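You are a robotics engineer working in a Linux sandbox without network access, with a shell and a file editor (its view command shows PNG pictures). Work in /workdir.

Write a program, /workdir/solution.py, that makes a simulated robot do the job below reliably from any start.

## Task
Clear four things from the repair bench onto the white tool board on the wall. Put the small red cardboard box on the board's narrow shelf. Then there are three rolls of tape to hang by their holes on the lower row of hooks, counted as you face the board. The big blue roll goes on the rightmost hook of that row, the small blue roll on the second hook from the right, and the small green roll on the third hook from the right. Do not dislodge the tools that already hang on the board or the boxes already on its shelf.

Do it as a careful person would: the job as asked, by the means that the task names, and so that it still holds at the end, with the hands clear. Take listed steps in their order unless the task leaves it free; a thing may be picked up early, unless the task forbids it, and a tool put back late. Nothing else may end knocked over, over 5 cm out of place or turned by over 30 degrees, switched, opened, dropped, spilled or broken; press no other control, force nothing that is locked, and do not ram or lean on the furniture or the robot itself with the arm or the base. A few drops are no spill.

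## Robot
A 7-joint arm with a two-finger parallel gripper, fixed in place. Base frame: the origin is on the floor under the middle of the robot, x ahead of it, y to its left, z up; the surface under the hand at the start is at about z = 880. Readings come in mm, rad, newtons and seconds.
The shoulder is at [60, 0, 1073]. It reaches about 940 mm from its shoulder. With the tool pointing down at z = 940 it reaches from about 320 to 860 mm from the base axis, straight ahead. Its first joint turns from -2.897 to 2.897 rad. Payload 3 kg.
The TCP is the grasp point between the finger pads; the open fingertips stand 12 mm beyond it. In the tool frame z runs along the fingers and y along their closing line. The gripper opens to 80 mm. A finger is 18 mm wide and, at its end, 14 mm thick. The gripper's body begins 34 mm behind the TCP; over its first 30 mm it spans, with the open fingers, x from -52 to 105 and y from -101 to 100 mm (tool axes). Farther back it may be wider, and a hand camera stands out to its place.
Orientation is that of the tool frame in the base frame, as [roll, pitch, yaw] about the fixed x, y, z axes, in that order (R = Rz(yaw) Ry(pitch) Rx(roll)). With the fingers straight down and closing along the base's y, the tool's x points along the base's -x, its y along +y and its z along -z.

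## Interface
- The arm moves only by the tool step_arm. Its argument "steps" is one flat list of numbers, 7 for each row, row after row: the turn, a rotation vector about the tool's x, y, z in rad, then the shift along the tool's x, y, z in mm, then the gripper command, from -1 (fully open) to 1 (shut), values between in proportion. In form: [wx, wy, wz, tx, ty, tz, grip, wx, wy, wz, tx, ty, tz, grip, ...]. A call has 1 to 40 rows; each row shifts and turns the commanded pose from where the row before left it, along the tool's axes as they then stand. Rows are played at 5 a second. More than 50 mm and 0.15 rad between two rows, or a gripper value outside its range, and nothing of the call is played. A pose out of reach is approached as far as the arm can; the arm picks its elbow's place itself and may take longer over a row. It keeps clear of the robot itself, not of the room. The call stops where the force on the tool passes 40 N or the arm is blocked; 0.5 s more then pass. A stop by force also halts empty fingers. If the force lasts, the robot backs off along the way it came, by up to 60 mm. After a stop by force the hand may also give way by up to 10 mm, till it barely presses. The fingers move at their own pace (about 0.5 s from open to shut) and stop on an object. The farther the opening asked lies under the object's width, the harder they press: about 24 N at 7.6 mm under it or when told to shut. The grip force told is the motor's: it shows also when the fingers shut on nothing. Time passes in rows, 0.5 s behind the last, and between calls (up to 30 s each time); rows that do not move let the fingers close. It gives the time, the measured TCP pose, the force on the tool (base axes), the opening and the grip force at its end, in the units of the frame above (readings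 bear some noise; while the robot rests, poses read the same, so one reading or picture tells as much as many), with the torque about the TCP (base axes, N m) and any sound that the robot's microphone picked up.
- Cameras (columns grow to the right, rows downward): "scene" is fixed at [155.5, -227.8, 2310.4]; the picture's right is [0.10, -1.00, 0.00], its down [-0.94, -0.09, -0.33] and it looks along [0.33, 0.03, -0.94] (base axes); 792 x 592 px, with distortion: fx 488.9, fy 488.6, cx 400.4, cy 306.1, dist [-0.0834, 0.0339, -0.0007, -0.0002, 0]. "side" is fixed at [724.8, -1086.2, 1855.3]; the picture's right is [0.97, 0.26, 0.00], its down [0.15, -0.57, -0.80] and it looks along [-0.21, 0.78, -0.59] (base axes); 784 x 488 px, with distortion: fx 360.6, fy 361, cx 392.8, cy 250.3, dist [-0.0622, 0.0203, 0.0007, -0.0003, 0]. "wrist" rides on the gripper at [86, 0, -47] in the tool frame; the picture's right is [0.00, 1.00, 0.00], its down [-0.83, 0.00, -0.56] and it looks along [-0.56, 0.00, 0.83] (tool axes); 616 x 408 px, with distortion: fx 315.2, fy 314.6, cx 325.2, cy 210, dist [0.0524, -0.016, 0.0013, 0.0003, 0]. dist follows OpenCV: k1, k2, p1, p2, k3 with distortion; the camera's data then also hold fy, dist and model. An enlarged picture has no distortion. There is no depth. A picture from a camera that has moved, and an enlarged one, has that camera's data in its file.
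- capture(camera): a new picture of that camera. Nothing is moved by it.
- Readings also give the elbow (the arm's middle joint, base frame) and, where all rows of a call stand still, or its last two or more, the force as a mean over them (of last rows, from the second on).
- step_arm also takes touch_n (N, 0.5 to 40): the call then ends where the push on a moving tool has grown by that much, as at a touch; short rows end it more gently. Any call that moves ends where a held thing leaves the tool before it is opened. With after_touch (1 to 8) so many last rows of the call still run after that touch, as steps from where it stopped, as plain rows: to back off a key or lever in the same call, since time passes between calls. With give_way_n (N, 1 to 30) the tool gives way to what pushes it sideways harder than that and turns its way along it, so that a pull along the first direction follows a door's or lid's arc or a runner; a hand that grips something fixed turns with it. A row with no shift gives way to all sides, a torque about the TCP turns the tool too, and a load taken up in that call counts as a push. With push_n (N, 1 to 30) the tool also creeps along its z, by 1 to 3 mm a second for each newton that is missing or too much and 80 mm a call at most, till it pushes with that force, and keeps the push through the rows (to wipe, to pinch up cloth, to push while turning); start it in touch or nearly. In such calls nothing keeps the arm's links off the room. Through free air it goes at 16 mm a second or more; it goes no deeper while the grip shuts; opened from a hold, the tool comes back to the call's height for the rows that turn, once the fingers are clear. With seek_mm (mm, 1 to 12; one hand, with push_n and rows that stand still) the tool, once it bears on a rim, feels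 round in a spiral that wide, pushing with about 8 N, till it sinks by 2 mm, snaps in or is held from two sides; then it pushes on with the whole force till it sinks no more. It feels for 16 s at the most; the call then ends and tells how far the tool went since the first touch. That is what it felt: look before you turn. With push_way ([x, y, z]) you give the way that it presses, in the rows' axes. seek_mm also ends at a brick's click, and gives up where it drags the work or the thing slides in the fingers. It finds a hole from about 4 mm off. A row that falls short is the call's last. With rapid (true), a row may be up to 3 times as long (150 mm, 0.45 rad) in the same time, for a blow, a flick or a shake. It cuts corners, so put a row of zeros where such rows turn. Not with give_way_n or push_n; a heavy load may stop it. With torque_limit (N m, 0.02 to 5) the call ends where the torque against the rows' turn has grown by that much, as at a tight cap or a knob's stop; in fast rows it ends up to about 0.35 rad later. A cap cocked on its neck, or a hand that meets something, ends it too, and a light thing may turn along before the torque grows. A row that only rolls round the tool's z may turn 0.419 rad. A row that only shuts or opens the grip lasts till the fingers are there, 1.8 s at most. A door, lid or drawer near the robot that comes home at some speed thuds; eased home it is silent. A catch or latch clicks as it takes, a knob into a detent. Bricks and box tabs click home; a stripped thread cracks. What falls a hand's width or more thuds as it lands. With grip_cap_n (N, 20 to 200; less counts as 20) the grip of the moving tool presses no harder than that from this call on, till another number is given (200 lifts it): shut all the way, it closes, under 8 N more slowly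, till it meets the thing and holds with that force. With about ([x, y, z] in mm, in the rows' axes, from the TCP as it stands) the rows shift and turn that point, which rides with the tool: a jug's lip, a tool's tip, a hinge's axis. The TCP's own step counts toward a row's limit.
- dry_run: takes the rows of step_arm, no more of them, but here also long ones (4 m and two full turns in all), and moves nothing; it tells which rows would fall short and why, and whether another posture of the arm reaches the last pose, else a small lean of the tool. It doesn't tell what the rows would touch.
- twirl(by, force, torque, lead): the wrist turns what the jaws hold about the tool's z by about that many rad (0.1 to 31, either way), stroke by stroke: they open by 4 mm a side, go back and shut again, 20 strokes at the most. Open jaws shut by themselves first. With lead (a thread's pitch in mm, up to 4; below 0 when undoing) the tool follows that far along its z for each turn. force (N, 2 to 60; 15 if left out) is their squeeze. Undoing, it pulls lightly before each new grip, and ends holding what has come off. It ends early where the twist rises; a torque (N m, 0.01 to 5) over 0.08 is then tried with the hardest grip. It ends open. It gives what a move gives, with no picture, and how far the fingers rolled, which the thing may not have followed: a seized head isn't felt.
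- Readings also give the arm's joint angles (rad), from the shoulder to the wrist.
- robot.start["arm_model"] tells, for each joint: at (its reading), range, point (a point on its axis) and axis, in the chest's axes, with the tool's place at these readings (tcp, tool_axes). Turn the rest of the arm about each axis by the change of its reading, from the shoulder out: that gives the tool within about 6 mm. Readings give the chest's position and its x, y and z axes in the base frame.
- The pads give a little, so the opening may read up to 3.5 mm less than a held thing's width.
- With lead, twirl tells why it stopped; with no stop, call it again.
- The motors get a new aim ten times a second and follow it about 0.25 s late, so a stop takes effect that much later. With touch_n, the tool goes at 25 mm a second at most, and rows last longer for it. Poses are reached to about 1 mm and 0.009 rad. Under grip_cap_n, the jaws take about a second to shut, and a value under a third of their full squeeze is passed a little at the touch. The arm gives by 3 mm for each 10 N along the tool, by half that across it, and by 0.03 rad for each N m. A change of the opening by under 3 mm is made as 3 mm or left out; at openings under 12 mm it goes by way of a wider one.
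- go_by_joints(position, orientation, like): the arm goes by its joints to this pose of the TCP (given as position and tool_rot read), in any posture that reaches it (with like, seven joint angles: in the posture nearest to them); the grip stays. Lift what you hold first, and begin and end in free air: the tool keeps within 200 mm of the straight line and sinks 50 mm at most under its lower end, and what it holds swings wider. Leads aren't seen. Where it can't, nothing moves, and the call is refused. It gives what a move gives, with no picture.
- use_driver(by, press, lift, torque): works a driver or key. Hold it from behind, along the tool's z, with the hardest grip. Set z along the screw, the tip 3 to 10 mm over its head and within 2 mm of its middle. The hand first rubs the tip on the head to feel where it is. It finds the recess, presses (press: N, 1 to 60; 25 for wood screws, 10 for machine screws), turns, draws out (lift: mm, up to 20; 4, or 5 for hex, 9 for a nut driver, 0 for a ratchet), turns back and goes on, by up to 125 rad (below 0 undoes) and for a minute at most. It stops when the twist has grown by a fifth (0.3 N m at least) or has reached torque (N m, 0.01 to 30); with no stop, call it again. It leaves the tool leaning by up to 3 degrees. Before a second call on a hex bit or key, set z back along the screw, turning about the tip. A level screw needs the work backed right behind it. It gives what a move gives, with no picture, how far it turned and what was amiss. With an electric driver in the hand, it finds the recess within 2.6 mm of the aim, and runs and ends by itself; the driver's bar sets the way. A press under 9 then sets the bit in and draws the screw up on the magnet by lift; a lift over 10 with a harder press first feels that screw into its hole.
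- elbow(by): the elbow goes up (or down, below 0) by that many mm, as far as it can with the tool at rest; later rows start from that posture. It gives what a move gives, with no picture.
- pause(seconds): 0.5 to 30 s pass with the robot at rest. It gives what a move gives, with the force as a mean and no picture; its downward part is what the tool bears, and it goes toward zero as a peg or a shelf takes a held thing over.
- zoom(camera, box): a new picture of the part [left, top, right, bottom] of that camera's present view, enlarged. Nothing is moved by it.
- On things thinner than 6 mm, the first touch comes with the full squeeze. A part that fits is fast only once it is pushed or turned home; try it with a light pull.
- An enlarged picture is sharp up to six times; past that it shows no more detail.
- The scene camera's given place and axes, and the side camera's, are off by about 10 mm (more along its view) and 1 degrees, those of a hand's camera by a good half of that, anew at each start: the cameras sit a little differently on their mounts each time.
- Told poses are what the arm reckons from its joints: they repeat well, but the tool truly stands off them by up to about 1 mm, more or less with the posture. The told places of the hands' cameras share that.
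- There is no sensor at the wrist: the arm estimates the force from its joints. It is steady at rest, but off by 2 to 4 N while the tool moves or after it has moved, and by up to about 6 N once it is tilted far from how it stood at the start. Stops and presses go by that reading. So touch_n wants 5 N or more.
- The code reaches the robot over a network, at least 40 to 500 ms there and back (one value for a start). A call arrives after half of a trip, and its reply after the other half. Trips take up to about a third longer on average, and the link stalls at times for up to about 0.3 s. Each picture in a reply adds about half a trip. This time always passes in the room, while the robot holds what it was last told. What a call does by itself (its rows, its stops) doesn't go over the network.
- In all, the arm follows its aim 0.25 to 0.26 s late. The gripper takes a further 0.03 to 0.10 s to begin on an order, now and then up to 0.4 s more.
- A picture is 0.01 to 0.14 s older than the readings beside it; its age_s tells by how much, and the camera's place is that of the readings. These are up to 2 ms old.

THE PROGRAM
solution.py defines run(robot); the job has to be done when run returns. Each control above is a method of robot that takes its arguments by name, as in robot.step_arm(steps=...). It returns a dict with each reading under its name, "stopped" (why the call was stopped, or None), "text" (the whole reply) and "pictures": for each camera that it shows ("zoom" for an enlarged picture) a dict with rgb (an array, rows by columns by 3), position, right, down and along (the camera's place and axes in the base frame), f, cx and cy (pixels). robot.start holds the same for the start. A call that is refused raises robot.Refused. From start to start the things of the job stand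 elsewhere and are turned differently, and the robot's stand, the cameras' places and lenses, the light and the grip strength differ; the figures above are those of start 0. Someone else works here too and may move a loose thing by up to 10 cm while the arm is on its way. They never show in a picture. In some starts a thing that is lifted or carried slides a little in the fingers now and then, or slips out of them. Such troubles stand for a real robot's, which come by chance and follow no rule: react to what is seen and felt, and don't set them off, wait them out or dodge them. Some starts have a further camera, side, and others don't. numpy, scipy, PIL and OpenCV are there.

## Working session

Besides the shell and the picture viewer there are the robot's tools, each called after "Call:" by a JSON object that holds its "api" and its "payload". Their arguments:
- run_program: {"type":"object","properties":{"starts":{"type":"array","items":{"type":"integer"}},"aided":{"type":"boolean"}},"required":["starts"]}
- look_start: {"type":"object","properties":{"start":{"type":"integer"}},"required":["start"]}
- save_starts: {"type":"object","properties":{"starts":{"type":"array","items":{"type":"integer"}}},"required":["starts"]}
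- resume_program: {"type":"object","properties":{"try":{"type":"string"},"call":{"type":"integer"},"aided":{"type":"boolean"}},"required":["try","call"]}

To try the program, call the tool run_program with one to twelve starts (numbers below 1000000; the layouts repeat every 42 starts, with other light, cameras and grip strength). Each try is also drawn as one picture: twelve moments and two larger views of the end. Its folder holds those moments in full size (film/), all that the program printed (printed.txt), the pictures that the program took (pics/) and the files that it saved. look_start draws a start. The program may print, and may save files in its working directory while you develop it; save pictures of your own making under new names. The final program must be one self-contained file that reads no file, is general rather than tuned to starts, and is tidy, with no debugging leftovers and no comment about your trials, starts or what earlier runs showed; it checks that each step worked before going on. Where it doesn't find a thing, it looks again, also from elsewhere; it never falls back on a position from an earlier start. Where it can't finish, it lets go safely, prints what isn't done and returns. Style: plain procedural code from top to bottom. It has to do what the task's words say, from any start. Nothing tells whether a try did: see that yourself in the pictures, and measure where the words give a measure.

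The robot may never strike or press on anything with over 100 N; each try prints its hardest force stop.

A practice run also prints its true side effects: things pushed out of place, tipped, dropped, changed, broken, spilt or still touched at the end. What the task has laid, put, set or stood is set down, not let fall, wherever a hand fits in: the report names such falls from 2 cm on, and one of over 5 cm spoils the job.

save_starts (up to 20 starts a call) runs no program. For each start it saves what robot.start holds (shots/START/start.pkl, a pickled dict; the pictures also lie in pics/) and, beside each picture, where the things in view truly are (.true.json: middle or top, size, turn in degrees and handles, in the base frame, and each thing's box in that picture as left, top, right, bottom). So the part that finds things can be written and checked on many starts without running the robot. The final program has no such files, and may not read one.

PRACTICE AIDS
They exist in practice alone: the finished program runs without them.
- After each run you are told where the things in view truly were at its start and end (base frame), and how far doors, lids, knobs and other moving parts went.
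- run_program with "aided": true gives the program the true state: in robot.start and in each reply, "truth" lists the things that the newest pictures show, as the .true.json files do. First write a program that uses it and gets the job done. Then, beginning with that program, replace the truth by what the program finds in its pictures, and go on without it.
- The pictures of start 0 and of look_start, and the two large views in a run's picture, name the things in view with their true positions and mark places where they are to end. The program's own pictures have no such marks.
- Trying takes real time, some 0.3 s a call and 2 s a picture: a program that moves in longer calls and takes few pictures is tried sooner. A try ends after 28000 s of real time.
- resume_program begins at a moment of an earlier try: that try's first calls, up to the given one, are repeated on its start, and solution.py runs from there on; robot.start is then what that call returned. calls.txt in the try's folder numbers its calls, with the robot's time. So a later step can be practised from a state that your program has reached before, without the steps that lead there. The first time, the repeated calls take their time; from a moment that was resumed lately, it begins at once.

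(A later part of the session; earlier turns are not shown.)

```bash
cd /workdir; ls; cat build.sh; wc -l src/*.py; cat src/10_base.py src/20_board.py src/21_cal.py src/22_hooks.py src/23_survey.py
```

```text
build.sh
dev
pics
runs
shots
solution.py
src
start0
tab.py
#!/bin/bash
cd /workdir
if [ "$1" = final ]; then cat src/*.py > solution.py; else cat src/*.py dev/devlog.py dev/devrun.py > solution.py; fi
python -c "import ast;ast.parse(open('/workdir/solution.py').read())" && wc -l solution.py
  324 src/10_base.py
   70 src/20_board.py
   29 src/21_cal.py
  100 src/22_hooks.py
   33 src/23_survey.py
   89 src/30_bench.py
  225 src/40_things.py
  121 src/50_pick.py
  207 src/60_place.py
   40 src/70_run.py
 1238 total
"""Puts the red box on the tool board's shelf and hangs three rolls of tape on its lower hooks."""
from itertools import combinations, product
from types import SimpleNamespace

import cv2
import numpy as np
from scipy import ndimage
from scipy.optimize import least_squares
from scipy.spatial import cKDTree
from scipy.spatial.transform import Rotation

UP = np.array([0.0, 0.0, 1.0])
X, Y, Z = np.eye(3)
REACH = 719.0                       # shoulder to wrist with the arm stretched out
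WRIST_BACK, WRIST_SIDE = 207, 88    # from the TCP to the wrist, along the tool and across it
WALL_GAP = 270                      # kept between the wall and the wrist's axes in free travel
HAND = np.array([[0, 0, 50], [105, 0, -34], [-52, 101, -34], [-52, -101, -34]])    # its outermost points
PITCH = 25.4                        # standard spacing of the holes in a pegboard
ATTEMPTS = 6                        # for each thing


class Failed(Exception):
    """A step did not work; the text says which."""


# ---------------------------------------------------------------- geometry

def unit(v):
    return np.asarray(v, float) / np.linalg.norm(v)


def turn(vector):
    return cv2.Rodrigues(np.asarray(vector, float))[0]


def turn_of(R):
    return Rotation.from_matrix(R).as_rotvec()


def frame(z, x):
    """The axes with this z, and with their x as near to the given one as can be."""
    z = unit(z)
    x = unit(x - z * (x @ z))
    return np.column_stack([x, np.cross(z, x), z])


def level(angle):
    return np.array([np.cos(angle), np.sin(angle), 0.0])


def grid(*axes):
    return np.stack(np.meshgrid(*axes, indexing="ij"), -1).astype(float)


# ---------------------------------------------------------------- the arm

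def make_arm(start):
    model, chest = start["arm_model"], np.array(start["chest position"])
    low, high = np.array(model["range"]).T
    points = np.array(model["point"]) + chest
    return SimpleNamespace(at=np.array(model["at"]), low=low, high=high, points=points, shoulder=points[0],
                           axes=np.array([unit(a) for a in model["axis"]]),
                           tcp=np.array(model["tcp"]) + chest, R=np.array(model["tool_axes"]).T)


def forward(arm, q):
    """The tool's pose, and each joint's place and axis, at these joint angles."""
    R, shift, points, axes = np.eye(3), np.zeros(3), [], []
    for i in range(7):
        points.append(R @ arm.points[i] + shift)
        axes.append(R @ arm.axes[i])
        step = turn(axes[i] * (q[i] - arm.at[i]))
        R, shift = step @ R, step @ (shift - points[i]) + points[i]
    return R @ arm.tcp + shift, R @ arm.R, np.array(points), np.array(axes)


def solve_from(arm, p, R, seed):
    """Joint angles for a tool pose, found from a seed posture, or None."""
    low, high = arm.low + 0.08, arm.high - 0.08
    low[3] = 0.5
    q = seed.copy()
    for k in range(90):
        tcp, Q, points, axes = forward(arm, q)
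        error = np.r_[p - tcp, 300 * turn_of(R @ Q.T)]
        if k > 30 and error @ error < 0.01:
            return q
        J = np.vstack([np.cross(axes, tcp - points).T, 300 * axes.T])
        pull = np.array([0.1, 0, 0.3, 0, 0.1, 0, 0]) * (seed - q) * (k < 30)
        for _ in range(2):
            damping = (20 + 0.02 * error @ error) * np.eye(6)
            step = pull + J.T @ np.linalg.solve(J @ J.T + damping, error - J @ pull)
            stuck = ((q <= low) & (step < 0)) | ((q >= high) & (step > 0))
            if not stuck.any():
                break
            J[:, stuck], pull[stuck] = 0, 0
        q = np.clip(q + step * min(1, 0.4 / (np.abs(step).max() + 1e-9)), low, high)
    return q if np.linalg.norm(error) < 1 else None


def stretch(arm, p, R):
    """How far from the shoulder the wrist has to be, at least, for this tool pose."""
    away = (p - arm.shoulder) @ R
    return np.hypot(away[2] - WRIST_BACK, np.hypot(away[0], away[1]) - WRIST_SIDE)


def posture(arm, p, R):
    """An untwisted elbow-up posture that reaches this tool pose, or None."""
    if stretch(arm, p, R) > REACH:
        return None
    toward = p - WRIST_BACK * R[:, 2] - arm.shoulder
    seed = np.array([np.arctan2(toward[1], toward[0]), 0, 0, 1.5, 0, 1.5, 0])
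    twist = Rotation.from_matrix(forward(arm, seed)[1].T @ R).as_quat()
    middle = (arm.low[6] + arm.high[6]) / 2
    seed[6] = (2 * np.arctan2(twist[2], twist[3]) - middle + np.pi) % (2 * np.pi) + middle - np.pi
    for wrist_roll in (0, 1, -1):
        q = solve_from(arm, p, R, seed + wrist_roll * np.array([0, 0, 0, 0, 1, 0, -1]))
        if q is not None and abs(q[2]) < 1.0 and abs(q[4]) < 2.3:
            return q
    return None


def strain(arm, q):
    """A measure of how near a posture comes to the joints' limits."""
    return np.sum(((2 * q - arm.low - arm.high) / (arm.high - arm.low)) ** 4)


def wall_gap(s, q):
    """How far the wrist and the hand are from the wall in this posture."""
    if s.board is None:
        return np.inf
    tcp, _, points, _ = forward(s.arm, q)
    return s.board.face - (np.vstack([points[3:], tcp]) @ s.board.inward).max()


def easiest(s, poses):
    """Of several tool poses in free air, the one that is the easiest to go to, or None."""
    best, lowest = None, np.inf
    for p, R in poses:
        q = posture(s.arm, p, R)
        if q is not None and wall_gap(s, q) > WALL_GAP:
            cost = strain(s.arm, q) + 0.05 * np.sum((q - s.q) ** 2)
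            if cost < lowest:
                best, lowest = (p, R), cost
    return best


def note(s, reply):
    s.p = np.array(reply["position"], float)
    s.R = Rotation.from_euler("xyz", reply["tool_rot"]).as_matrix()
    s.q = np.array(reply["joint angles"])
    s.width = reply["width"]
    return reply


def play(s, rows, **options):
    """Plays rows of step_arm; gives the reason where they were stopped, else None."""
    for first in range(0, len(rows), 40):
        steps = [float(v) for row in rows[first:first + 40] for v in (*row, s.grip)]
        stopped = note(s, s.robot.step_arm(steps=steps, **options))["stopped"]
        if stopped:
            return stopped
    return None


def line(s, p, R=None, step=30, **options):
    """Moves the tool straight to a pose; gives the reason where it was stopped, else None."""
    spin = np.zeros(3) if R is None else turn_of(s.R.T @ R)
    count = int(np.ceil(max(1, np.linalg.norm(p - s.p) / step, np.linalg.norm(spin) / 0.1)))
    rows = [[*spin / count, *(s.R @ turn(spin * k / count)).T @ (p - s.p) / count] for k in range(count)]
    return play(s, rows + [np.zeros(6)], **options)


def advance(s, p, R=None, **options):
    """A straight move close to things. It has to get there, and back_out can retrace it."""
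    s.way_back.append((s.p, s.R))
    stopped = line(s, p, R, **options)
    if np.linalg.norm(s.p - p) > 4:
        raise Failed(f"a move fell short ({stopped})")


def back_out(s):
    while s.way_back:
        line(s, *s.way_back.pop(), step=20)


def ease(s, p, R, slack, touch=6):
    """Goes gently to a pose, and ends early only at a touch within slack of it; back_out can retrace it."""
    s.way_back.append((s.p, s.R))
    for extra in (0, 8):
        line(s, p, R, step=5, touch_n=touch + extra)
        if np.linalg.norm(s.p - p) < slack:
            return
    raise Failed("something was in the way")


def jaws(s, opening):
    s.grip = float(np.clip(1 - opening / 40, -1, 1))
    play(s, [np.zeros(6)] * 4)


def route(s, start, end, splits=3):
    """Postures to pass through, so that the way by the joints bulges neither toward the wall nor down."""
    between = np.linspace(start, end, 13)
    poses = [forward(s.arm, q)[:2] for q in between]
    room = np.array([[wall_gap(s, q), (p + HAND @ R.T)[:, 2].min()] for q, (p, R) in zip(between, poses)])
    lack = np.minimum([WALL_GAP, s.arm.shoulder[2]], room[[0, -1]].min(0)) - room
    worst = lack.max(1).argmax()
    if splits == 0 or lack[worst].max() < 30:
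        return [end]
    (p, R), (back, up) = poses[worst], np.maximum(lack[worst] + 20, 0)
    via = solve_from(s.arm, p + up * UP - (back * s.board.inward if back else 0), R, between[worst])
    return [end] if via is None else route(s, start, via, splits - 1) + route(s, via, end, splits - 1)


def travel(s, p, R):
    """Goes through free air to a pose, in an elbow-up posture. Tells whether it got there."""
    goal = posture(s.arm, p, R)
    if goal is None:
        return False
    s.way_back = []
    for q in route(s, s.q, goal):
        place, axes = forward(s.arm, q)[:2]
        try:
            stopped = note(s, s.robot.go_by_joints(
                position=place.tolist(), orientation=Rotation.from_matrix(axes).as_euler("xyz").tolist(),
                like=q.tolist()))["stopped"]
        except s.robot.Refused:
            stopped = line(s, place, axes)
        if stopped:
            break
    return np.linalg.norm(s.p - p) < 5


# ---------------------------------------------------------------- the hand camera

def camera_axes(picture):
    return np.column_stack([picture["right"], picture["down"], picture["along"]])


def look(s):
    """A picture from the hand camera, free of distortion, with the camera's corrected pose."""
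    picture = s.robot.capture(camera="wrist")["pictures"]["wrist"]
    K = np.array([[picture["f"], 0, picture["cx"]], [0, picture.get("fy", picture["f"]), picture["cy"]], [0, 0, 1]])
    maps = cv2.initUndistortRectifyMap(K, np.array(picture.get("dist", np.zeros(5)), float), None, K,
                                       picture["rgb"].shape[1::-1], cv2.CV_32FC1)
    rgb = cv2.remap(picture["rgb"], *maps, cv2.INTER_CUBIC, borderMode=cv2.BORDER_REPLICATE)
    view = SimpleNamespace(rgb=rgb, K=K, told=(np.array(picture["position"], float), camera_axes(picture)))
    correct(view, s.mount_error)
    view.hidden = fingers_and_rim(view, s.p, s.R, s.width)
    return view


def correct(view, mount_error):
    eye, axes = view.told
    view.eye, view.axes = eye + axes @ mount_error[:3], axes @ turn(mount_error[3:])
    return view


def project(view, points):
    seen = (points - view.eye) @ view.axes @ view.K.T
    return seen[..., :2] / np.maximum(seen[..., 2:], 1e-3)


def sample(view, image, points, outside=np.nan):
    """The image's values where these points (a 2-d array of them) show in the view."""
    where = project(view, points).astype(np.float32)
    return cv2.remap(image, where, None, cv2.INTER_LINEAR, borderValue=(outside,) * 3)


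def pixel_grid(view):
    return grid(*map(np.arange, view.rgb.shape[:2]))[..., ::-1]


def pixel_rays(view, pixels):
    return np.insert(pixels, 2, 1, axis=-1) @ np.linalg.inv(view.K).T @ view.axes.T


def onto_level(view, pixels, z):
    rays = pixel_rays(view, pixels)
    return view.eye + rays * ((z - view.eye[2]) / rays[..., 2:])


def silhouette(view, points):
    """The pixels that the convex hull of these points covers."""
    hull = cv2.convexHull(np.clip(project(view, points), -5000, 5000).round().astype(np.int32))
    return cv2.fillConvexPoly(np.zeros(view.rgb.shape[:2], np.uint8), hull, 1) > 0


def fingers_and_rim(view, p, R, width):
    hidden = np.ones(view.rgb.shape[:2], bool)
    hidden[10:-10, 16:-16] = False
    for side in (1, -1):
        corners = [[x * half, side * (width / 2 + y), z]
                   for z, half, thick in ((13, 10, 17), (-34, 18, 36)) for x in (1, -1) for y in (-2, thick)]
        hidden |= silhouette(view, p + corners @ R.T)
    return hidden


def in_clear(view, image):
    """The image, blank where the view shows the fingers or has its rim."""
    image = image.astype(np.float32)
    image[view.hidden] = np.nan
    return image


def look_from(s, eye, target, downs):
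    """Looks at a target from a place, with one of the given ways down in the picture; None if it can't."""
    poses = []
    for down in downs:
        axes = frame(target - eye, np.cross(down, target - eye))
        R = Rotation.from_matrix(axes @ s.mount_axes.T).as_matrix()
        poses.append((eye - R @ s.mount_place, R))
    pose = easiest(s, poses)
    return look(s) if pose and travel(s, *pose) else None


def begin(robot):
    s = SimpleNamespace(robot=robot, arm=make_arm(robot.start), grip=-1.0, way_back=[],
                        mount_error=np.zeros(6), board=None, held=None)
    note(s, robot.start)
    picture = robot.start["pictures"]["wrist"]
    s.mount_place, s.mount_axes = s.R.T @ (picture["position"] - s.p), s.R.T @ camera_axes(picture)
    return s


# ---------------------------------------------------------------- the tool board

def dark_spots(view):
    """The pixel places of small dark spots."""
    grey = cv2.GaussianBlur(np.log(view.rgb.mean(2, dtype=np.float32) + 8), (0, 0), 1.2)
    depth = cv2.morphologyEx(grey, cv2.MORPH_BLACKHAT, np.ones((11, 11)))
    peaks = (depth == cv2.dilate(depth, np.ones((7, 7)))) & (depth > 0.1)
    spots, offsets = [], np.arange(-4, 5)
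    for v, u in np.argwhere(peaks[5:-5, 5:-5]) + 5:
        patch = depth[v - 4:v + 5, u - 4:u + 5]
        if max(patch[[0, -1]].max(), patch[:, [0, -1]].max()) < 0.6 * depth[v, u]:
            weight = np.maximum(patch - 0.25 * depth[v, u], 0)
            spots.append([u, v] + np.array([weight.sum(0) @ offsets, weight.sum(1) @ offsets]) / weight.sum())
    return np.array(spots).reshape(-1, 2)


def hole_lattice(view):
    """The largest regular lattice among the dark spots, as (indices, pixels)."""
    spots, best = dark_spots(view), (np.zeros((0, 2)), np.zeros((0, 2)))
    if len(spots) < 40:
        return best
    tree = cKDTree(spots)
    for seed in spots[::len(spots) // 30]:
        near = spots[tree.query(seed, 5)[1][1:]] - seed
        H = np.vstack([np.column_stack([*near[near.argmax(0)], seed]), Z])
        if abs(np.linalg.det(H)) <= 0.8 * np.prod(np.linalg.norm(H[:2, :2], axis=0)):
            continue
        for spread in (1, 2, 3, 5, 8, 12, 18, 30, 45):
            place = cv2.perspectiveTransform(spots[None], np.linalg.pinv(H))[0]
            index = np.round(place)
            fits = (np.abs(place - index).max(1) < (0.25 if spread < 3 else 0.15)) & (np.abs(index).max(1) <= spread)
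            H = cv2.findHomography(index[fits], spots[fits])[0] if fits.sum() >= 7 else None
            if H is None:
                break
        else:
            along, across = np.linalg.solve(view.K, H).T[:2]
            square = abs(unit(along) @ unit(across)) < 0.1 and 0.8 < (along @ along) / (across @ across) < 1.25
            if square and fits.sum() > len(best[0]):
                best = index[fits], spots[fits]
    return best


def see_holes(view):
    """Stores the pegboard's holes in the view, in pixels and in space. Tells whether there is a board."""
    index, view.holes = hole_lattice(view)
    if len(index) < 60:
        return False
    flat = np.c_[index * PITCH, np.zeros(len(index))]
    _, spin, shift = cv2.solvePnP(flat, view.holes, view.K, None)
    view.places = (flat @ turn(spin).T + shift.ravel()) @ view.axes.T + view.eye
    normal = view.axes @ turn(spin)[:, 2]
    view.inward = normal * np.sign(normal @ view.axes[:, 2])
    return abs(normal[2]) < 0.2


def board_axes(inward):
    """Columns: into the wall, to the left as one faces it, and up."""
    return frame(UP, inward)


def find_board(s):
    """Looks round for the pegboard and gives the first view that shows it."""
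    for height, angle in product((350, 150), np.radians([0, 45, -45, 90, -90])):
        eye = s.arm.shoulder + 330 * level(angle) + height * UP
        view = look_from(s, eye, eye + level(angle), [UP])
        if view and see_holes(view):
            return view
    raise Failed("the tool board was not found")


def calibrate(s, views):
    """Fits the hand camera's mount and the board's pose to the holes seen in several views."""
    axes, origin = board_axes(views[0].inward), views[0].places[len(views[0].places) // 2]
    indices = []
    for view in views:
        place = (view.places - origin) @ axes[:, 1:] / PITCH
        middle = place[np.linalg.norm(place - place.mean(0), axis=1).argmin()]
        indices.append(np.round(place - middle) + np.round(middle))

    def holes(x, index):
        return origin + x[7:] + index * PITCH @ (turn(UP * x[6]) @ axes)[:, 1:].T

    def misfit(x):
        return np.concatenate([(project(correct(view, x[:6]), holes(x, index)) - view.holes).ravel()
                               for view, index in zip(views, indices)])

    fit = least_squares(misfit, np.zeros(10), loss="cauchy", f_scale=0.7, x_scale="jac")
    if np.median(np.abs(misfit(fit.x))) > 0.8:
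        raise Failed("the views of the tool board do not agree")
    s.mount_error = fit.x[:6]
    seen = holes(fit.x, np.vstack(indices))
    axes = turn(UP * fit.x[6]) @ axes
    low, high = np.percentile(seen @ axes, [0.5, 99.5], axis=0, method="nearest")
    between = seen[::7] + PITCH / 2 * (axes[:, 1] + UP)
    white = np.nanmedian([sample(view, in_clear(view, view.rgb), between[None])[0] for view in views], axis=(0, 1))
    s.board = SimpleNamespace(axes=axes, inward=axes[:, 0], left=axes[:, 1], face=low[0], low=low, high=high,
                              white=white)


def thin_things(board, view):
    """How much each pixel stands out from the plain board around it; the board's holes don't count."""
    grey = view.rgb.mean(2, dtype=np.float32)
    plain = cv2.medianBlur(grey.astype(np.uint8), 21).astype(np.float32)
    contrast = np.abs(np.log((cv2.GaussianBlur(grey, (0, 0), 0.7) + 8) / (plain + 8)))
    eye, rays = view.eye @ board.axes, pixel_rays(view, pixel_grid(view)) @ board.axes
    met = eye + rays * ((board.face - eye[0]) / rays[..., :1])
    from_hole = ((met - board.low)[..., 1:] + PITCH / 2) % PITCH - PITCH / 2
    solid = (np.linalg.norm(from_hole, axis=2) > 6.5).astype(np.float32)
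    filled = cv2.GaussianBlur(contrast * solid, (0, 0), 2.5) / (cv2.GaussianBlur(solid, (0, 0), 2.5) + 1e-3)
    return in_clear(view, np.minimum(np.where(solid > 0, contrast, np.minimum(filled, contrast)), 0.25))


def on_board(board, out, left, height):
    """The place that stands so far out from the board's face, so far to the left and so high."""
    return board.axes @ [board.face - out, left, height]


def slab(board, view, image, outs, lefts, heights):
    """The image's values on a grid of places before the board."""
    return np.array([sample(view, image, grid([board.face - out], lefts, heights)[0] @ board.axes.T) for out in outs])


def agreed(values):
    """Of values from several views, the level that nearly all of them reach; 0 where too few see it."""
    values = np.sort(values, axis=0)
    return np.where(np.isnan(values[3]), 0, values[:3].mean(0))


def find_shelf(board, views):
    """The shelf's depth, the height of its underside and its longest free stretch."""
    outs, heights = np.arange(50.0, 150), np.arange(board.low[2], board.high[2])
    quarter = (board.high[1] - board.low[1]) / 4
    lefts = np.linspace(board.low[1] + quarter, board.high[1] - quarter, 41)
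    rises = []
    for view in views:
        rise = np.gradient(slab(board, view, in_clear(view, np.log(view.rgb.mean(2) + 8)), outs, lefts, heights), axis=2)
        rises.append(np.where(np.isnan(rise).mean(1) > 0.5, np.nan, np.median(np.nan_to_num(rise), axis=1)))
    edge = agreed(rises)
    i, k = np.unravel_index(edge.argmax(), edge.shape)
    if edge[i, k] < 0.02:
        raise Failed("the board's shelf was not found")
    depth, underside = outs[i], heights[k]

    # The shelf is where no line of sight to a hole passes through its level.
    through = []
    for view in views:
        met = onto_level(view, view.holes, underside + 5) @ board.axes
        through += list(met[np.abs(board.face - met[:, 0] - depth / 2) < depth / 2 - 8, 1])
    through = np.sort(through)
    gap = np.diff(through).argmax()
    lefts = np.arange(through[gap] + 8, through[gap + 1] - 8, 2)
    colourful = [np.ptp(np.log(view.rgb / board.white + 0.05), axis=2) for view in views]
    taken = agreed([slab(board, view, in_clear(view, image), np.arange(15, depth - 10, 4), lefts, underside + np.arange(26, 40, 3))
                    for view, image in zip(views, colourful)]).max((0, 2)) > 0.35
    stretches, count = ndimage.label(~taken)
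    if count == 0:
        raise Failed("the shelf has no free place")
    free = lefts[stretches == np.bincount(stretches)[1:].argmax() + 1]
    return SimpleNamespace(depth=depth, underside=underside, free=(free[0], free[-1]))


def find_hooks(board, views, above):
    """The hooks of the lowest row, from the right. They are told by their upturned tips."""
    images = [thin_things(board, view) for view in views]

    def wire(outs, lefts, heights):
        return agreed([slab(board, view, image, outs, lefts, heights) for view, image in zip(views, images)])

    axes = np.arange(60.0, 120, 2), np.arange(board.low[1], board.high[1], 2), np.arange(above, board.high[2], 2)
    upright = ndimage.uniform_filter1d(wire(*axes), 6, axis=2)
    upright -= ndimage.uniform_filter(upright, 11)
    prongs = []
    for peak in np.argwhere((upright == ndimage.maximum_filter(upright, (11, 9, 11))) & (upright > 0.075)):
        near = [axis[k] + np.arange(-reach, reach + 1) for axis, k, reach in zip(axes, peak, (14, 7, 22))]
        fine = wire(*near)
        parts = ndimage.label(fine > 0.55 * fine[13:16, 6:9, 20:25].max())[0]
        points = grid(*near)[(parts == parts[14, 7, 22]) & (parts > 0)]
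        if len(points) and np.ptp(points[:, 2]) < 35:
            top = points[:, 2].max()
            out = points[points[:, 2] > top - 6, 0].mean()
            prongs.append([out, points[:, 1].mean(), top])
    prongs = np.array(sorted(prongs, key=lambda prong: prong[1])).reshape(-1, 3)
    for height in np.sort(prongs[:, 2]):
        row = prongs[np.abs(prongs[:, 2] - height) < 5]
        groups = np.split(row, np.flatnonzero(np.diff(row[:, 1]) > 40) + 1)
        if len(groups) >= 3:
            break
    else:
        raise Failed("the lower row of hooks was not found")
    hooks = []
    for group in groups:
        out, left, top = group.mean(0)
        heights = top - np.arange(8, 36, 0.5)
        shaft = wire(np.arange(out - 45, out - 15, 2), group[:, 1], heights).mean((0, 1))
        hooks.append(SimpleNamespace(out=out, left=left, top=top, span=np.ptp(group[:, 1]),
                                     shaft=heights[ndimage.uniform_filter1d(shaft, 9).argmax()]))
    return hooks


def survey_board(s):
    """Finds the board, calibrates the hand camera on it, and measures its shelf and its hooks."""
    view = find_board(s)
    axes = board_axes(view.inward)
    shoulder = s.arm.shoulder @ axes
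    face, _, height = np.median(view.places @ axes, axis=0)
    s.board = SimpleNamespace(face=face, inward=axes[:, 0])
    front = look_from(s, axes @ [face - 520, shoulder[1], height], axes @ [face, shoulder[1], height], [UP])
    seen = np.vstack([view.places, front.places] if front and see_holes(front) else [view.places]) @ axes
    _, middle, height = (seen.min(0) + seen.max(0)) / 2
    views = [front if front and see_holes(front) else view]
    for nearer in (0, 50):
        for out, aside, above, down in ((420, 210, -170, UP), (420, 0, -170, UP), (420, -210, -170, UP),
                                        (460, -210, 70, UP), (450, 0, 100, UP), (460, 210, 70, UP),
                                        (440, 120, -60, axes[:, 1])):
            eye = np.array([face - out + nearer, (middle + shoulder[1]) / 2 + aside - 40, height + above - nearer])
            target = axes @ [face, middle + 0.3 * aside - 80, height - 30]
            for back in range(0, 125, 25):
                view = look_from(s, axes @ (eye + back * unit(shoulder - eye)), target, [down])
                if view:
                    if see_holes(view):
                        views.append(view)
                    break
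        try:
            calibrate(s, views)
            s.shelf = find_shelf(s.board, views)
            s.hooks = find_hooks(s.board, views, s.shelf.underside + 90)
            return
        except Failed as trouble:
            failure = trouble
    raise failure
```

```bash
cd /workdir; cat src/30_bench.py src/40_things.py
```

```text
# ---------------------------------------------------------------- the bench

def log_colour(s, view, blur):
    """The logarithms of red, green and blue, taking the board as white."""
    return np.log(cv2.GaussianBlur(view.rgb.astype(np.float32), (0, 0), blur) / s.board.white + 0.04)


def square(middle, half, step):
    """A level grid of places round a middle."""
    span = np.arange(-half, half + 1, step)
    return middle + grid(span, span, [0])[:, :, 0]


def look_down(s, angle, radius=450):
    """A wide view of the bench, so many degrees to the left of the way to the wall."""
    way = turn(UP * np.radians(angle)) @ s.board.inward
    eye = radius * way + (s.arm.shoulder[2] + 350) * UP
    return look_from(s, eye, eye + way - 4.7 * UP, [np.cross(UP, way), np.cross(way, UP), way])


def look_round(s, place):
    """Views of a place on the bench from five sides."""
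    way = unit(place * [1, 1, 0])
    middle = way * np.clip(place @ way, 420, 680) + (s.bench + 380) * UP
    downs = [turn(UP * angle) @ way for angle in np.radians(np.arange(0, 360, 45))]
    views = [look_from(s, middle + 140 * turn(UP * angle) @ way, place + 40 * UP, downs)
             for angle in np.radians([180, 108, 36, -36, -108])]
    return [view for view in views if view]


def bench_height(s, views, places, heights):
    """The height at which the fine grain seen in the views agrees best."""
    grains = [in_clear(view, np.tanh(40 * (log_colour(s, view, 1.2) - log_colour(s, view, 4)).mean(2)))
              for view in views]
    scores = []
    for z in heights:
        seen = [sample(view, grain, places + z * UP) for view, grain in zip(views, grains)]
        products = np.array([a * b for a, b in combinations(seen, 2)])
        scores.append(np.nansum(products) / (np.isfinite(products).sum() + 500))
    return heights[np.argmax(scores)]


def bench_edge(s, views):
    """How far toward the wall the bench's front edge lies: the sharpest long line at the bench's height."""
    ins = np.arange(100.0, s.board.face - 350)
    places = grid(ins, np.arange(-600, 601, 8), [s.bench])[:, :, 0] @ s.board.axes.T
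    steps = []
    for view in views:
        change = np.gradient(sample(view, in_clear(view, log_colour(s, view, 0.8)), places), axis=0)
        step = np.linalg.norm(np.ma.median(np.ma.masked_invalid(change), axis=1).filled(0), axis=1)
        usable = (np.isfinite(change[..., 0]).sum(1) > 30) & (ins < view.eye @ s.board.inward)
        steps.append(np.where(usable, step, np.nan))
    return ins[np.nan_to_num(np.sort(steps, axis=0)[:2].mean(0)).argmax()]


def survey_bench(s, things):
    """Measures the bench's height and front edge, and notes where the things lie."""
    views = [view for view in (look_down(s, angle) for angle in (30, 0, -30, -60)) if view]
    if len(views) < 2:
        raise Failed("the bench could not be looked at")
    s.bench = bench_height(s, views, square(0, 800, 8), s.arm.shoulder[2] + np.arange(-450, 50, 2))
    s.edge = bench_edge(s, views)
    for thing, view in product(things, views):
        spot(s, view, thing)


def clutter(s, views, middle):
    """Points on top of all that stands on the bench round a place: what no view sees bare bench through."""
    places = square(np.r_[middle[:2], s.bench], 200, 4)
    on_bench = places @ s.board.inward > s.edge + 4
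    levels = np.arange(8, 140, 4)
    solid = np.tile(on_bench, (len(levels), 1, 1))
    witnesses = np.zeros(solid.shape, int)
    for view in views:
        colour = log_colour(s, view, 0.8)
        wood = np.ma.median(np.ma.masked_invalid(sample(view, in_clear(view, colour), places)[on_bench]), axis=0)
        red, green, blue = np.moveaxis(colour - wood.filled(0), 2, 0)
        gloss = blue - green
        bare = (np.abs(red - green + 0.45 * gloss) < 0.07) & (np.abs(gloss) < 0.3) & (green > -0.3)
        bare = ndimage.binary_opening(bare, iterations=3)
        bare |= onto_level(view, pixel_grid(view), s.bench) @ s.board.inward < s.edge + 4
        seen = np.array([sample(view, in_clear(view, bare), places + z * UP) for z in levels])
        solid &= ~(seen > 0.5)
        witnesses += np.isfinite(seen)
    solid = ndimage.binary_opening(solid & (witnesses >= 2), np.ones((2, 2, 2)))
    tops = (solid * levels[:, None, None]).max(0)
    return (places + tops[..., None] * UP)[tops > 0]


# ---------------------------------------------------------------- the things

def new_thing(name, colour, hook=None, core_range=None):
    """A roll's size is (outer radius, radius of its card core, width); the box's is its three sides."""
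    return SimpleNamespace(name=name, colour=colour, hook=hook, roll=hook is not None, core_range=core_range,
                           centre=None, axes=np.eye(3), size=None, bad_grasps=[])


def altered(thing, **changes):
    return SimpleNamespace(**{**vars(thing), **changes})


def colour_mask(s, view, colour):
    red, green, blue = np.moveaxis(log_colour(s, view, 0.6), 2, 0)
    if colour == "red":
        return (red - green > 0.52) & (red + blue - 2 * green > 0.3)
    if colour == "green":
        return (green - red > 0.1) & (green - blue > 0.1)
    return (blue - red > 0.17) & (blue - green > 0.08) & (view.rgb[..., 0] < 200)


def circle(radius, z):
    angles = np.linspace(0, 2 * np.pi, 48, endpoint=False)
    return np.column_stack([radius * np.cos(angles), radius * np.sin(angles), np.full(48, z)])


def corners(thing, grow=0):
    """Points whose convex hull is the thing, or the thing grown by a margin."""
    if thing.roll:
        local = np.vstack([circle(thing.size[0] + grow, side * (thing.size[2] / 2 + grow)) for side in (1, -1)])
    else:
        local = np.array(list(product((1, -1), repeat=3))) * (thing.size / 2 + grow)
    return thing.centre + local @ thing.axes.T


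def rolls_seen(s, view, thing):
    """Rings of the roll's colour and size that lie on the bench."""
    mask = colour_mask(s, view, thing.colour)
    contours, links = cv2.findContours(mask.astype(np.uint8), cv2.RETR_CCOMP, cv2.CHAIN_APPROX_NONE)
    for k, contour in enumerate(contours):
        if links[0, k, 3] < 0 or len(contour) < 20:
            continue
        hole = onto_level(view, contour[:, 0], s.bench + 20)[:, :2].astype(np.float32)
        (x, y), core = cv2.minEnclosingCircle(hole)
        if not thing.core_range[0] < core < thing.core_range[1] or cv2.contourArea(hole) < 0.7 * np.pi * core ** 2:
            continue
        radii = np.arange(core + 3, 2.2 * core)
        rings = np.array([circle(radius, s.bench + 20) for radius in radii]) + [x, y, 0]
        beyond = sample(view, mask.astype(np.float32), rings, outside=0).mean(1) < 0.5
        if beyond.any() and not beyond[0]:
            yield altered(thing, centre=np.array([x, y, s.bench + 10]), axes=np.eye(3),
                          size=np.array([radii[beyond.argmax()], core, 20]))


def boxes_seen(s, view, thing):
    """Patches of the box's colour and of a small box's size that lie on the bench."""
    mask = colour_mask(s, view, thing.colour)
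    redness = log_colour(s, view, 0.6) @ [1, -1, 0]
    bridge = int(16 * view.K[0, 0] / (view.eye[2] - s.bench)) | 1
    patches, count = ndimage.label(cv2.dilate(ndimage.binary_opening(mask).astype(np.uint8), np.ones((bridge, bridge))))
    for k in range(1, count + 1):
        patch = mask & (patches == k)
        if patch.sum() < 150 or np.percentile(redness[patch], 70) < 0.65 or (view.hidden & (patches == k)).any():
            continue
        points = onto_level(view, np.argwhere(patch)[:, ::-1], s.bench + 25)[:, :2].astype(np.float32)
        (x, y), sides, angle = cv2.minAreaRect(points)
        if 40 < max(sides) < 150 and 22 < min(sides) < 85:
            yield altered(thing, centre=np.array([x, y, s.bench + 20]), size=np.array([max(sides), min(sides), 40]),
                          axes=turn(UP * np.radians(angle + 90 * (sides[1] > sides[0]))))


def sightings(s, view, thing):
    """What could be the thing in this view, within reach on the bench; the nearest to its last place first."""
    found = [seen for seen in (rolls_seen if thing.roll else boxes_seen)(s, view, thing)
             if s.edge - 20 < seen.centre @ s.board.inward < s.board.face and np.hypot(*seen.centre[:2]) < 950]
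    last = np.zeros(3) if thing.centre is None else thing.centre
    return sorted(found, key=lambda seen: np.linalg.norm(seen.centre - last))


def spot(s, view, thing):
    """Notes where the thing lies if the view shows it, and tells whether it does."""
    found = sightings(s, view, thing)
    if found:
        thing.centre = found[0].centre
    return bool(found)


def rims(view, thing):
    """Point sets whose hulls should show as rims: the whole thing, and a roll's core or a box's unlabelled faces."""
    eye, whole = (view.eye - thing.centre) @ thing.axes, corners(thing)
    if thing.roll:
        return whole, thing.centre + circle(thing.size[1], np.sign(eye[2]) * thing.size[2] / 2) @ thing.axes.T
    local = (whole - thing.centre) @ thing.axes
    return whole, whole[(local[:, 2] > 0) | (np.sign(local[:, 0]) * eye[0] > thing.size[0] / 2)]


def outside_by(view, points, pixels):
    """By how many pixels each pixel lies outside the points' convex hull, and the outward direction there."""
    shown = project(view, points)
    hull = shown[cv2.convexHull(shown.astype(np.float32), returnPoints=False)[:, 0]]
    normals = (np.roll(hull, -1, axis=0) - hull) @ [[0, -1], [1, 0]]
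    normals /= np.linalg.norm(normals, axis=1, keepdims=True) + 1e-9
    gaps = pixels @ normals.T - np.sum(hull * normals, axis=1)
    return gaps.max(1), normals[gaps.argmax(1)]


def colour_edges(s, view, thing, margin):
    """The pixels where the thing's colour ends, within a margin of its outer rim and of its core; mm per pixel."""
    mask = ndimage.binary_opening(colour_mask(s, view, thing.colour)) & silhouette(view, corners(thing, margin))
    patches = ndimage.label(mask)[0]
    mask &= np.isin(patches, patches[silhouette(view, corners(thing, -4))])
    if not thing.roll and mask.any():
        mask = cv2.fillConvexPoly(mask.astype(np.uint8), cv2.convexHull(np.argwhere(mask)[:, ::-1]), 1) > 0
    rim = mask & ~ndimage.binary_erosion(mask) & ~view.hidden
    inward = np.dstack(np.gradient(cv2.GaussianBlur(mask.astype(np.float32), (0, 0), 1.5))[::-1])[rim]
    inward /= np.linalg.norm(inward, axis=1, keepdims=True) + 1e-6
    pixels = np.argwhere(rim)[:, ::-1] - 0.5 * inward
    scale = (thing.centre - view.eye) @ view.axes[:, 2] / view.K[0, 0]
    gaps = []
    for points, sign in zip(rims(view, thing), (-1, 1)):
        gap, normal = outside_by(view, points, pixels)
        gaps.append(np.where(sign * np.sum(normal * inward, axis=1) > 0.5, np.abs(gap) * scale, np.inf))
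    at_core = (gaps[1] < gaps[0]) & thing.roll
    return pixels[~at_core & (gaps[0] < margin)], pixels[at_core & (gaps[1] < margin)], scale


def rim_misfit(thing, views, edges):
    """How far, in mm, the seen rims are from the thing's. A box's red may end anywhere on its labelled sides."""
    misfits = []
    for view, (outer, core, scale) in zip(views, edges):
        whole, part = rims(view, thing)
        gap = outside_by(view, whole, outer)[0]
        if thing.roll:
            misfits += [scale * gap, scale * outside_by(view, part, core)[0]]
        else:
            misfits.append(scale * (np.maximum(gap, 0) + np.minimum(outside_by(view, part, outer)[0], 0)))
    return np.concatenate(misfits)


def fit(s, views, shape, spread, margin):
    """The x, about 0 give or take spread, at which shape(x) fits the views; and the length of rim that fits."""
    x = np.zeros(len(spread))
    for reach in margin * np.array([1, 0.5, 0.25]):
        edges = [colour_edges(s, view, shape(x * spread), reach) for view in views]
        x = least_squares(lambda x: np.r_[rim_misfit(shape(x * spread), views, edges), x], x,
                          loss="cauchy", f_scale=reach / 7, max_nfev=30).x
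    fitting = np.sum(np.abs(rim_misfit(shape(x * spread), views, edges)) < margin / 14)
    return x * spread, fitting * edges[0][2] / len(views)


def fit_on_bench(s, views, thing, resize):
    """The thing's place on the bench, with resize its size too; and the length of rim that fits."""
    def shape(x):
        size = thing.size + x[3:] if resize else thing.size
        return altered(thing, size=size, axes=turn(UP * x[2]) @ thing.axes,
                       centre=np.r_[thing.centre[:2] + x[:2], s.bench + size[2] / 2])

    x, rim = fit(s, views, shape, np.array([10, 10, 0.2] + [10] * 3 * resize), 20)
    return shape(x), rim


def inspect(s, thing):
    """Measures the thing and what stands round it. Looks over the whole bench where it is not at its last place."""
    for angle in (None, None, -30, -60, 0, 30, 60, -90, 90):
        if angle is not None:
            view = look_down(s, angle)
            if not (view and spot(s, view, thing)):
                continue
        if thing.centre is None:
            continue
        views = look_round(s, np.r_[thing.centre[:2], s.bench])
        found = [seen[0] for seen in (sightings(s, view, thing) for view in views) if seen]
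        if not found:
            thing.centre = None
            continue
        thing.centre = found[-1].centre
        if len(found) < 3 or max(np.linalg.norm(seen.centre - thing.centre) for seen in found) > 25:
            continue
        s.bench = bench_height(s, views, square(thing.centre * [1, 1, 0], 150, 3), s.bench + np.arange(-8, 8, 0.5))
        fitted, rim = fit_on_bench(s, views, min(found, key=lambda seen: seen.size[1]), resize=True)
        if rim > 120:
            vars(thing).update(vars(fitted))
            tops = clutter(s, views, thing.centre)
            local = (tops - thing.centre) @ thing.axes
            own = (np.hypot(*local.T[:2]) < thing.size[0] + 5 if thing.roll
                   else (np.abs(local[:, :2]) < thing.size[:2] / 2 + 8).all(1))
            return tops[~own]
    raise Failed("it was not found on the bench")


def shifted(held, x):
    """The held thing, shifted by x[:3], turned by x[3:6] and grown by x[6:]."""
    return altered(held, centre=turn(x[3:6]) @ held.centre + x[:3], axes=turn(x[3:6]) @ held.axes,
                   size=held.size + x[6:])


def fit_in_hand(s, view, held, spread):
    def shape(x):
        moved = shifted(held, x)
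        return altered(moved, centre=s.p + s.R @ moved.centre, axes=s.R @ moved.axes)

    return fit(s, [view], shape, np.array(spread), 10)


def note_hold(s, held):
    """Notes how the thing looks in the fingers while it still rests on the bench, to tell later slides by."""
    x, s.held_rim = fit_in_hand(s, look(s), held, [1] * 3 + [0.02] * 3 + [1] * 3)
    s.held, s.held_look = held, shifted(held, x)


def check_hold(s):
    if abs(s.width - s.held.grip_width) > 5:
        raise Failed("it slipped out of the fingers")


def in_hand(s):
    """The held thing, in the tool's frame, as a new picture shows it: it may have slid in the fingers."""
    check_hold(s)
    x, rim = fit_in_hand(s, look(s), s.held_look, [2, 0, 2, 0, 0.05, 0, 0, 0, 0])
    if rim > 0.5 * s.held_rim and np.linalg.norm(x[:3]) < 20:
        s.held, s.held_look = shifted(s.held, x), shifted(s.held_look, x)
    return s.held
```

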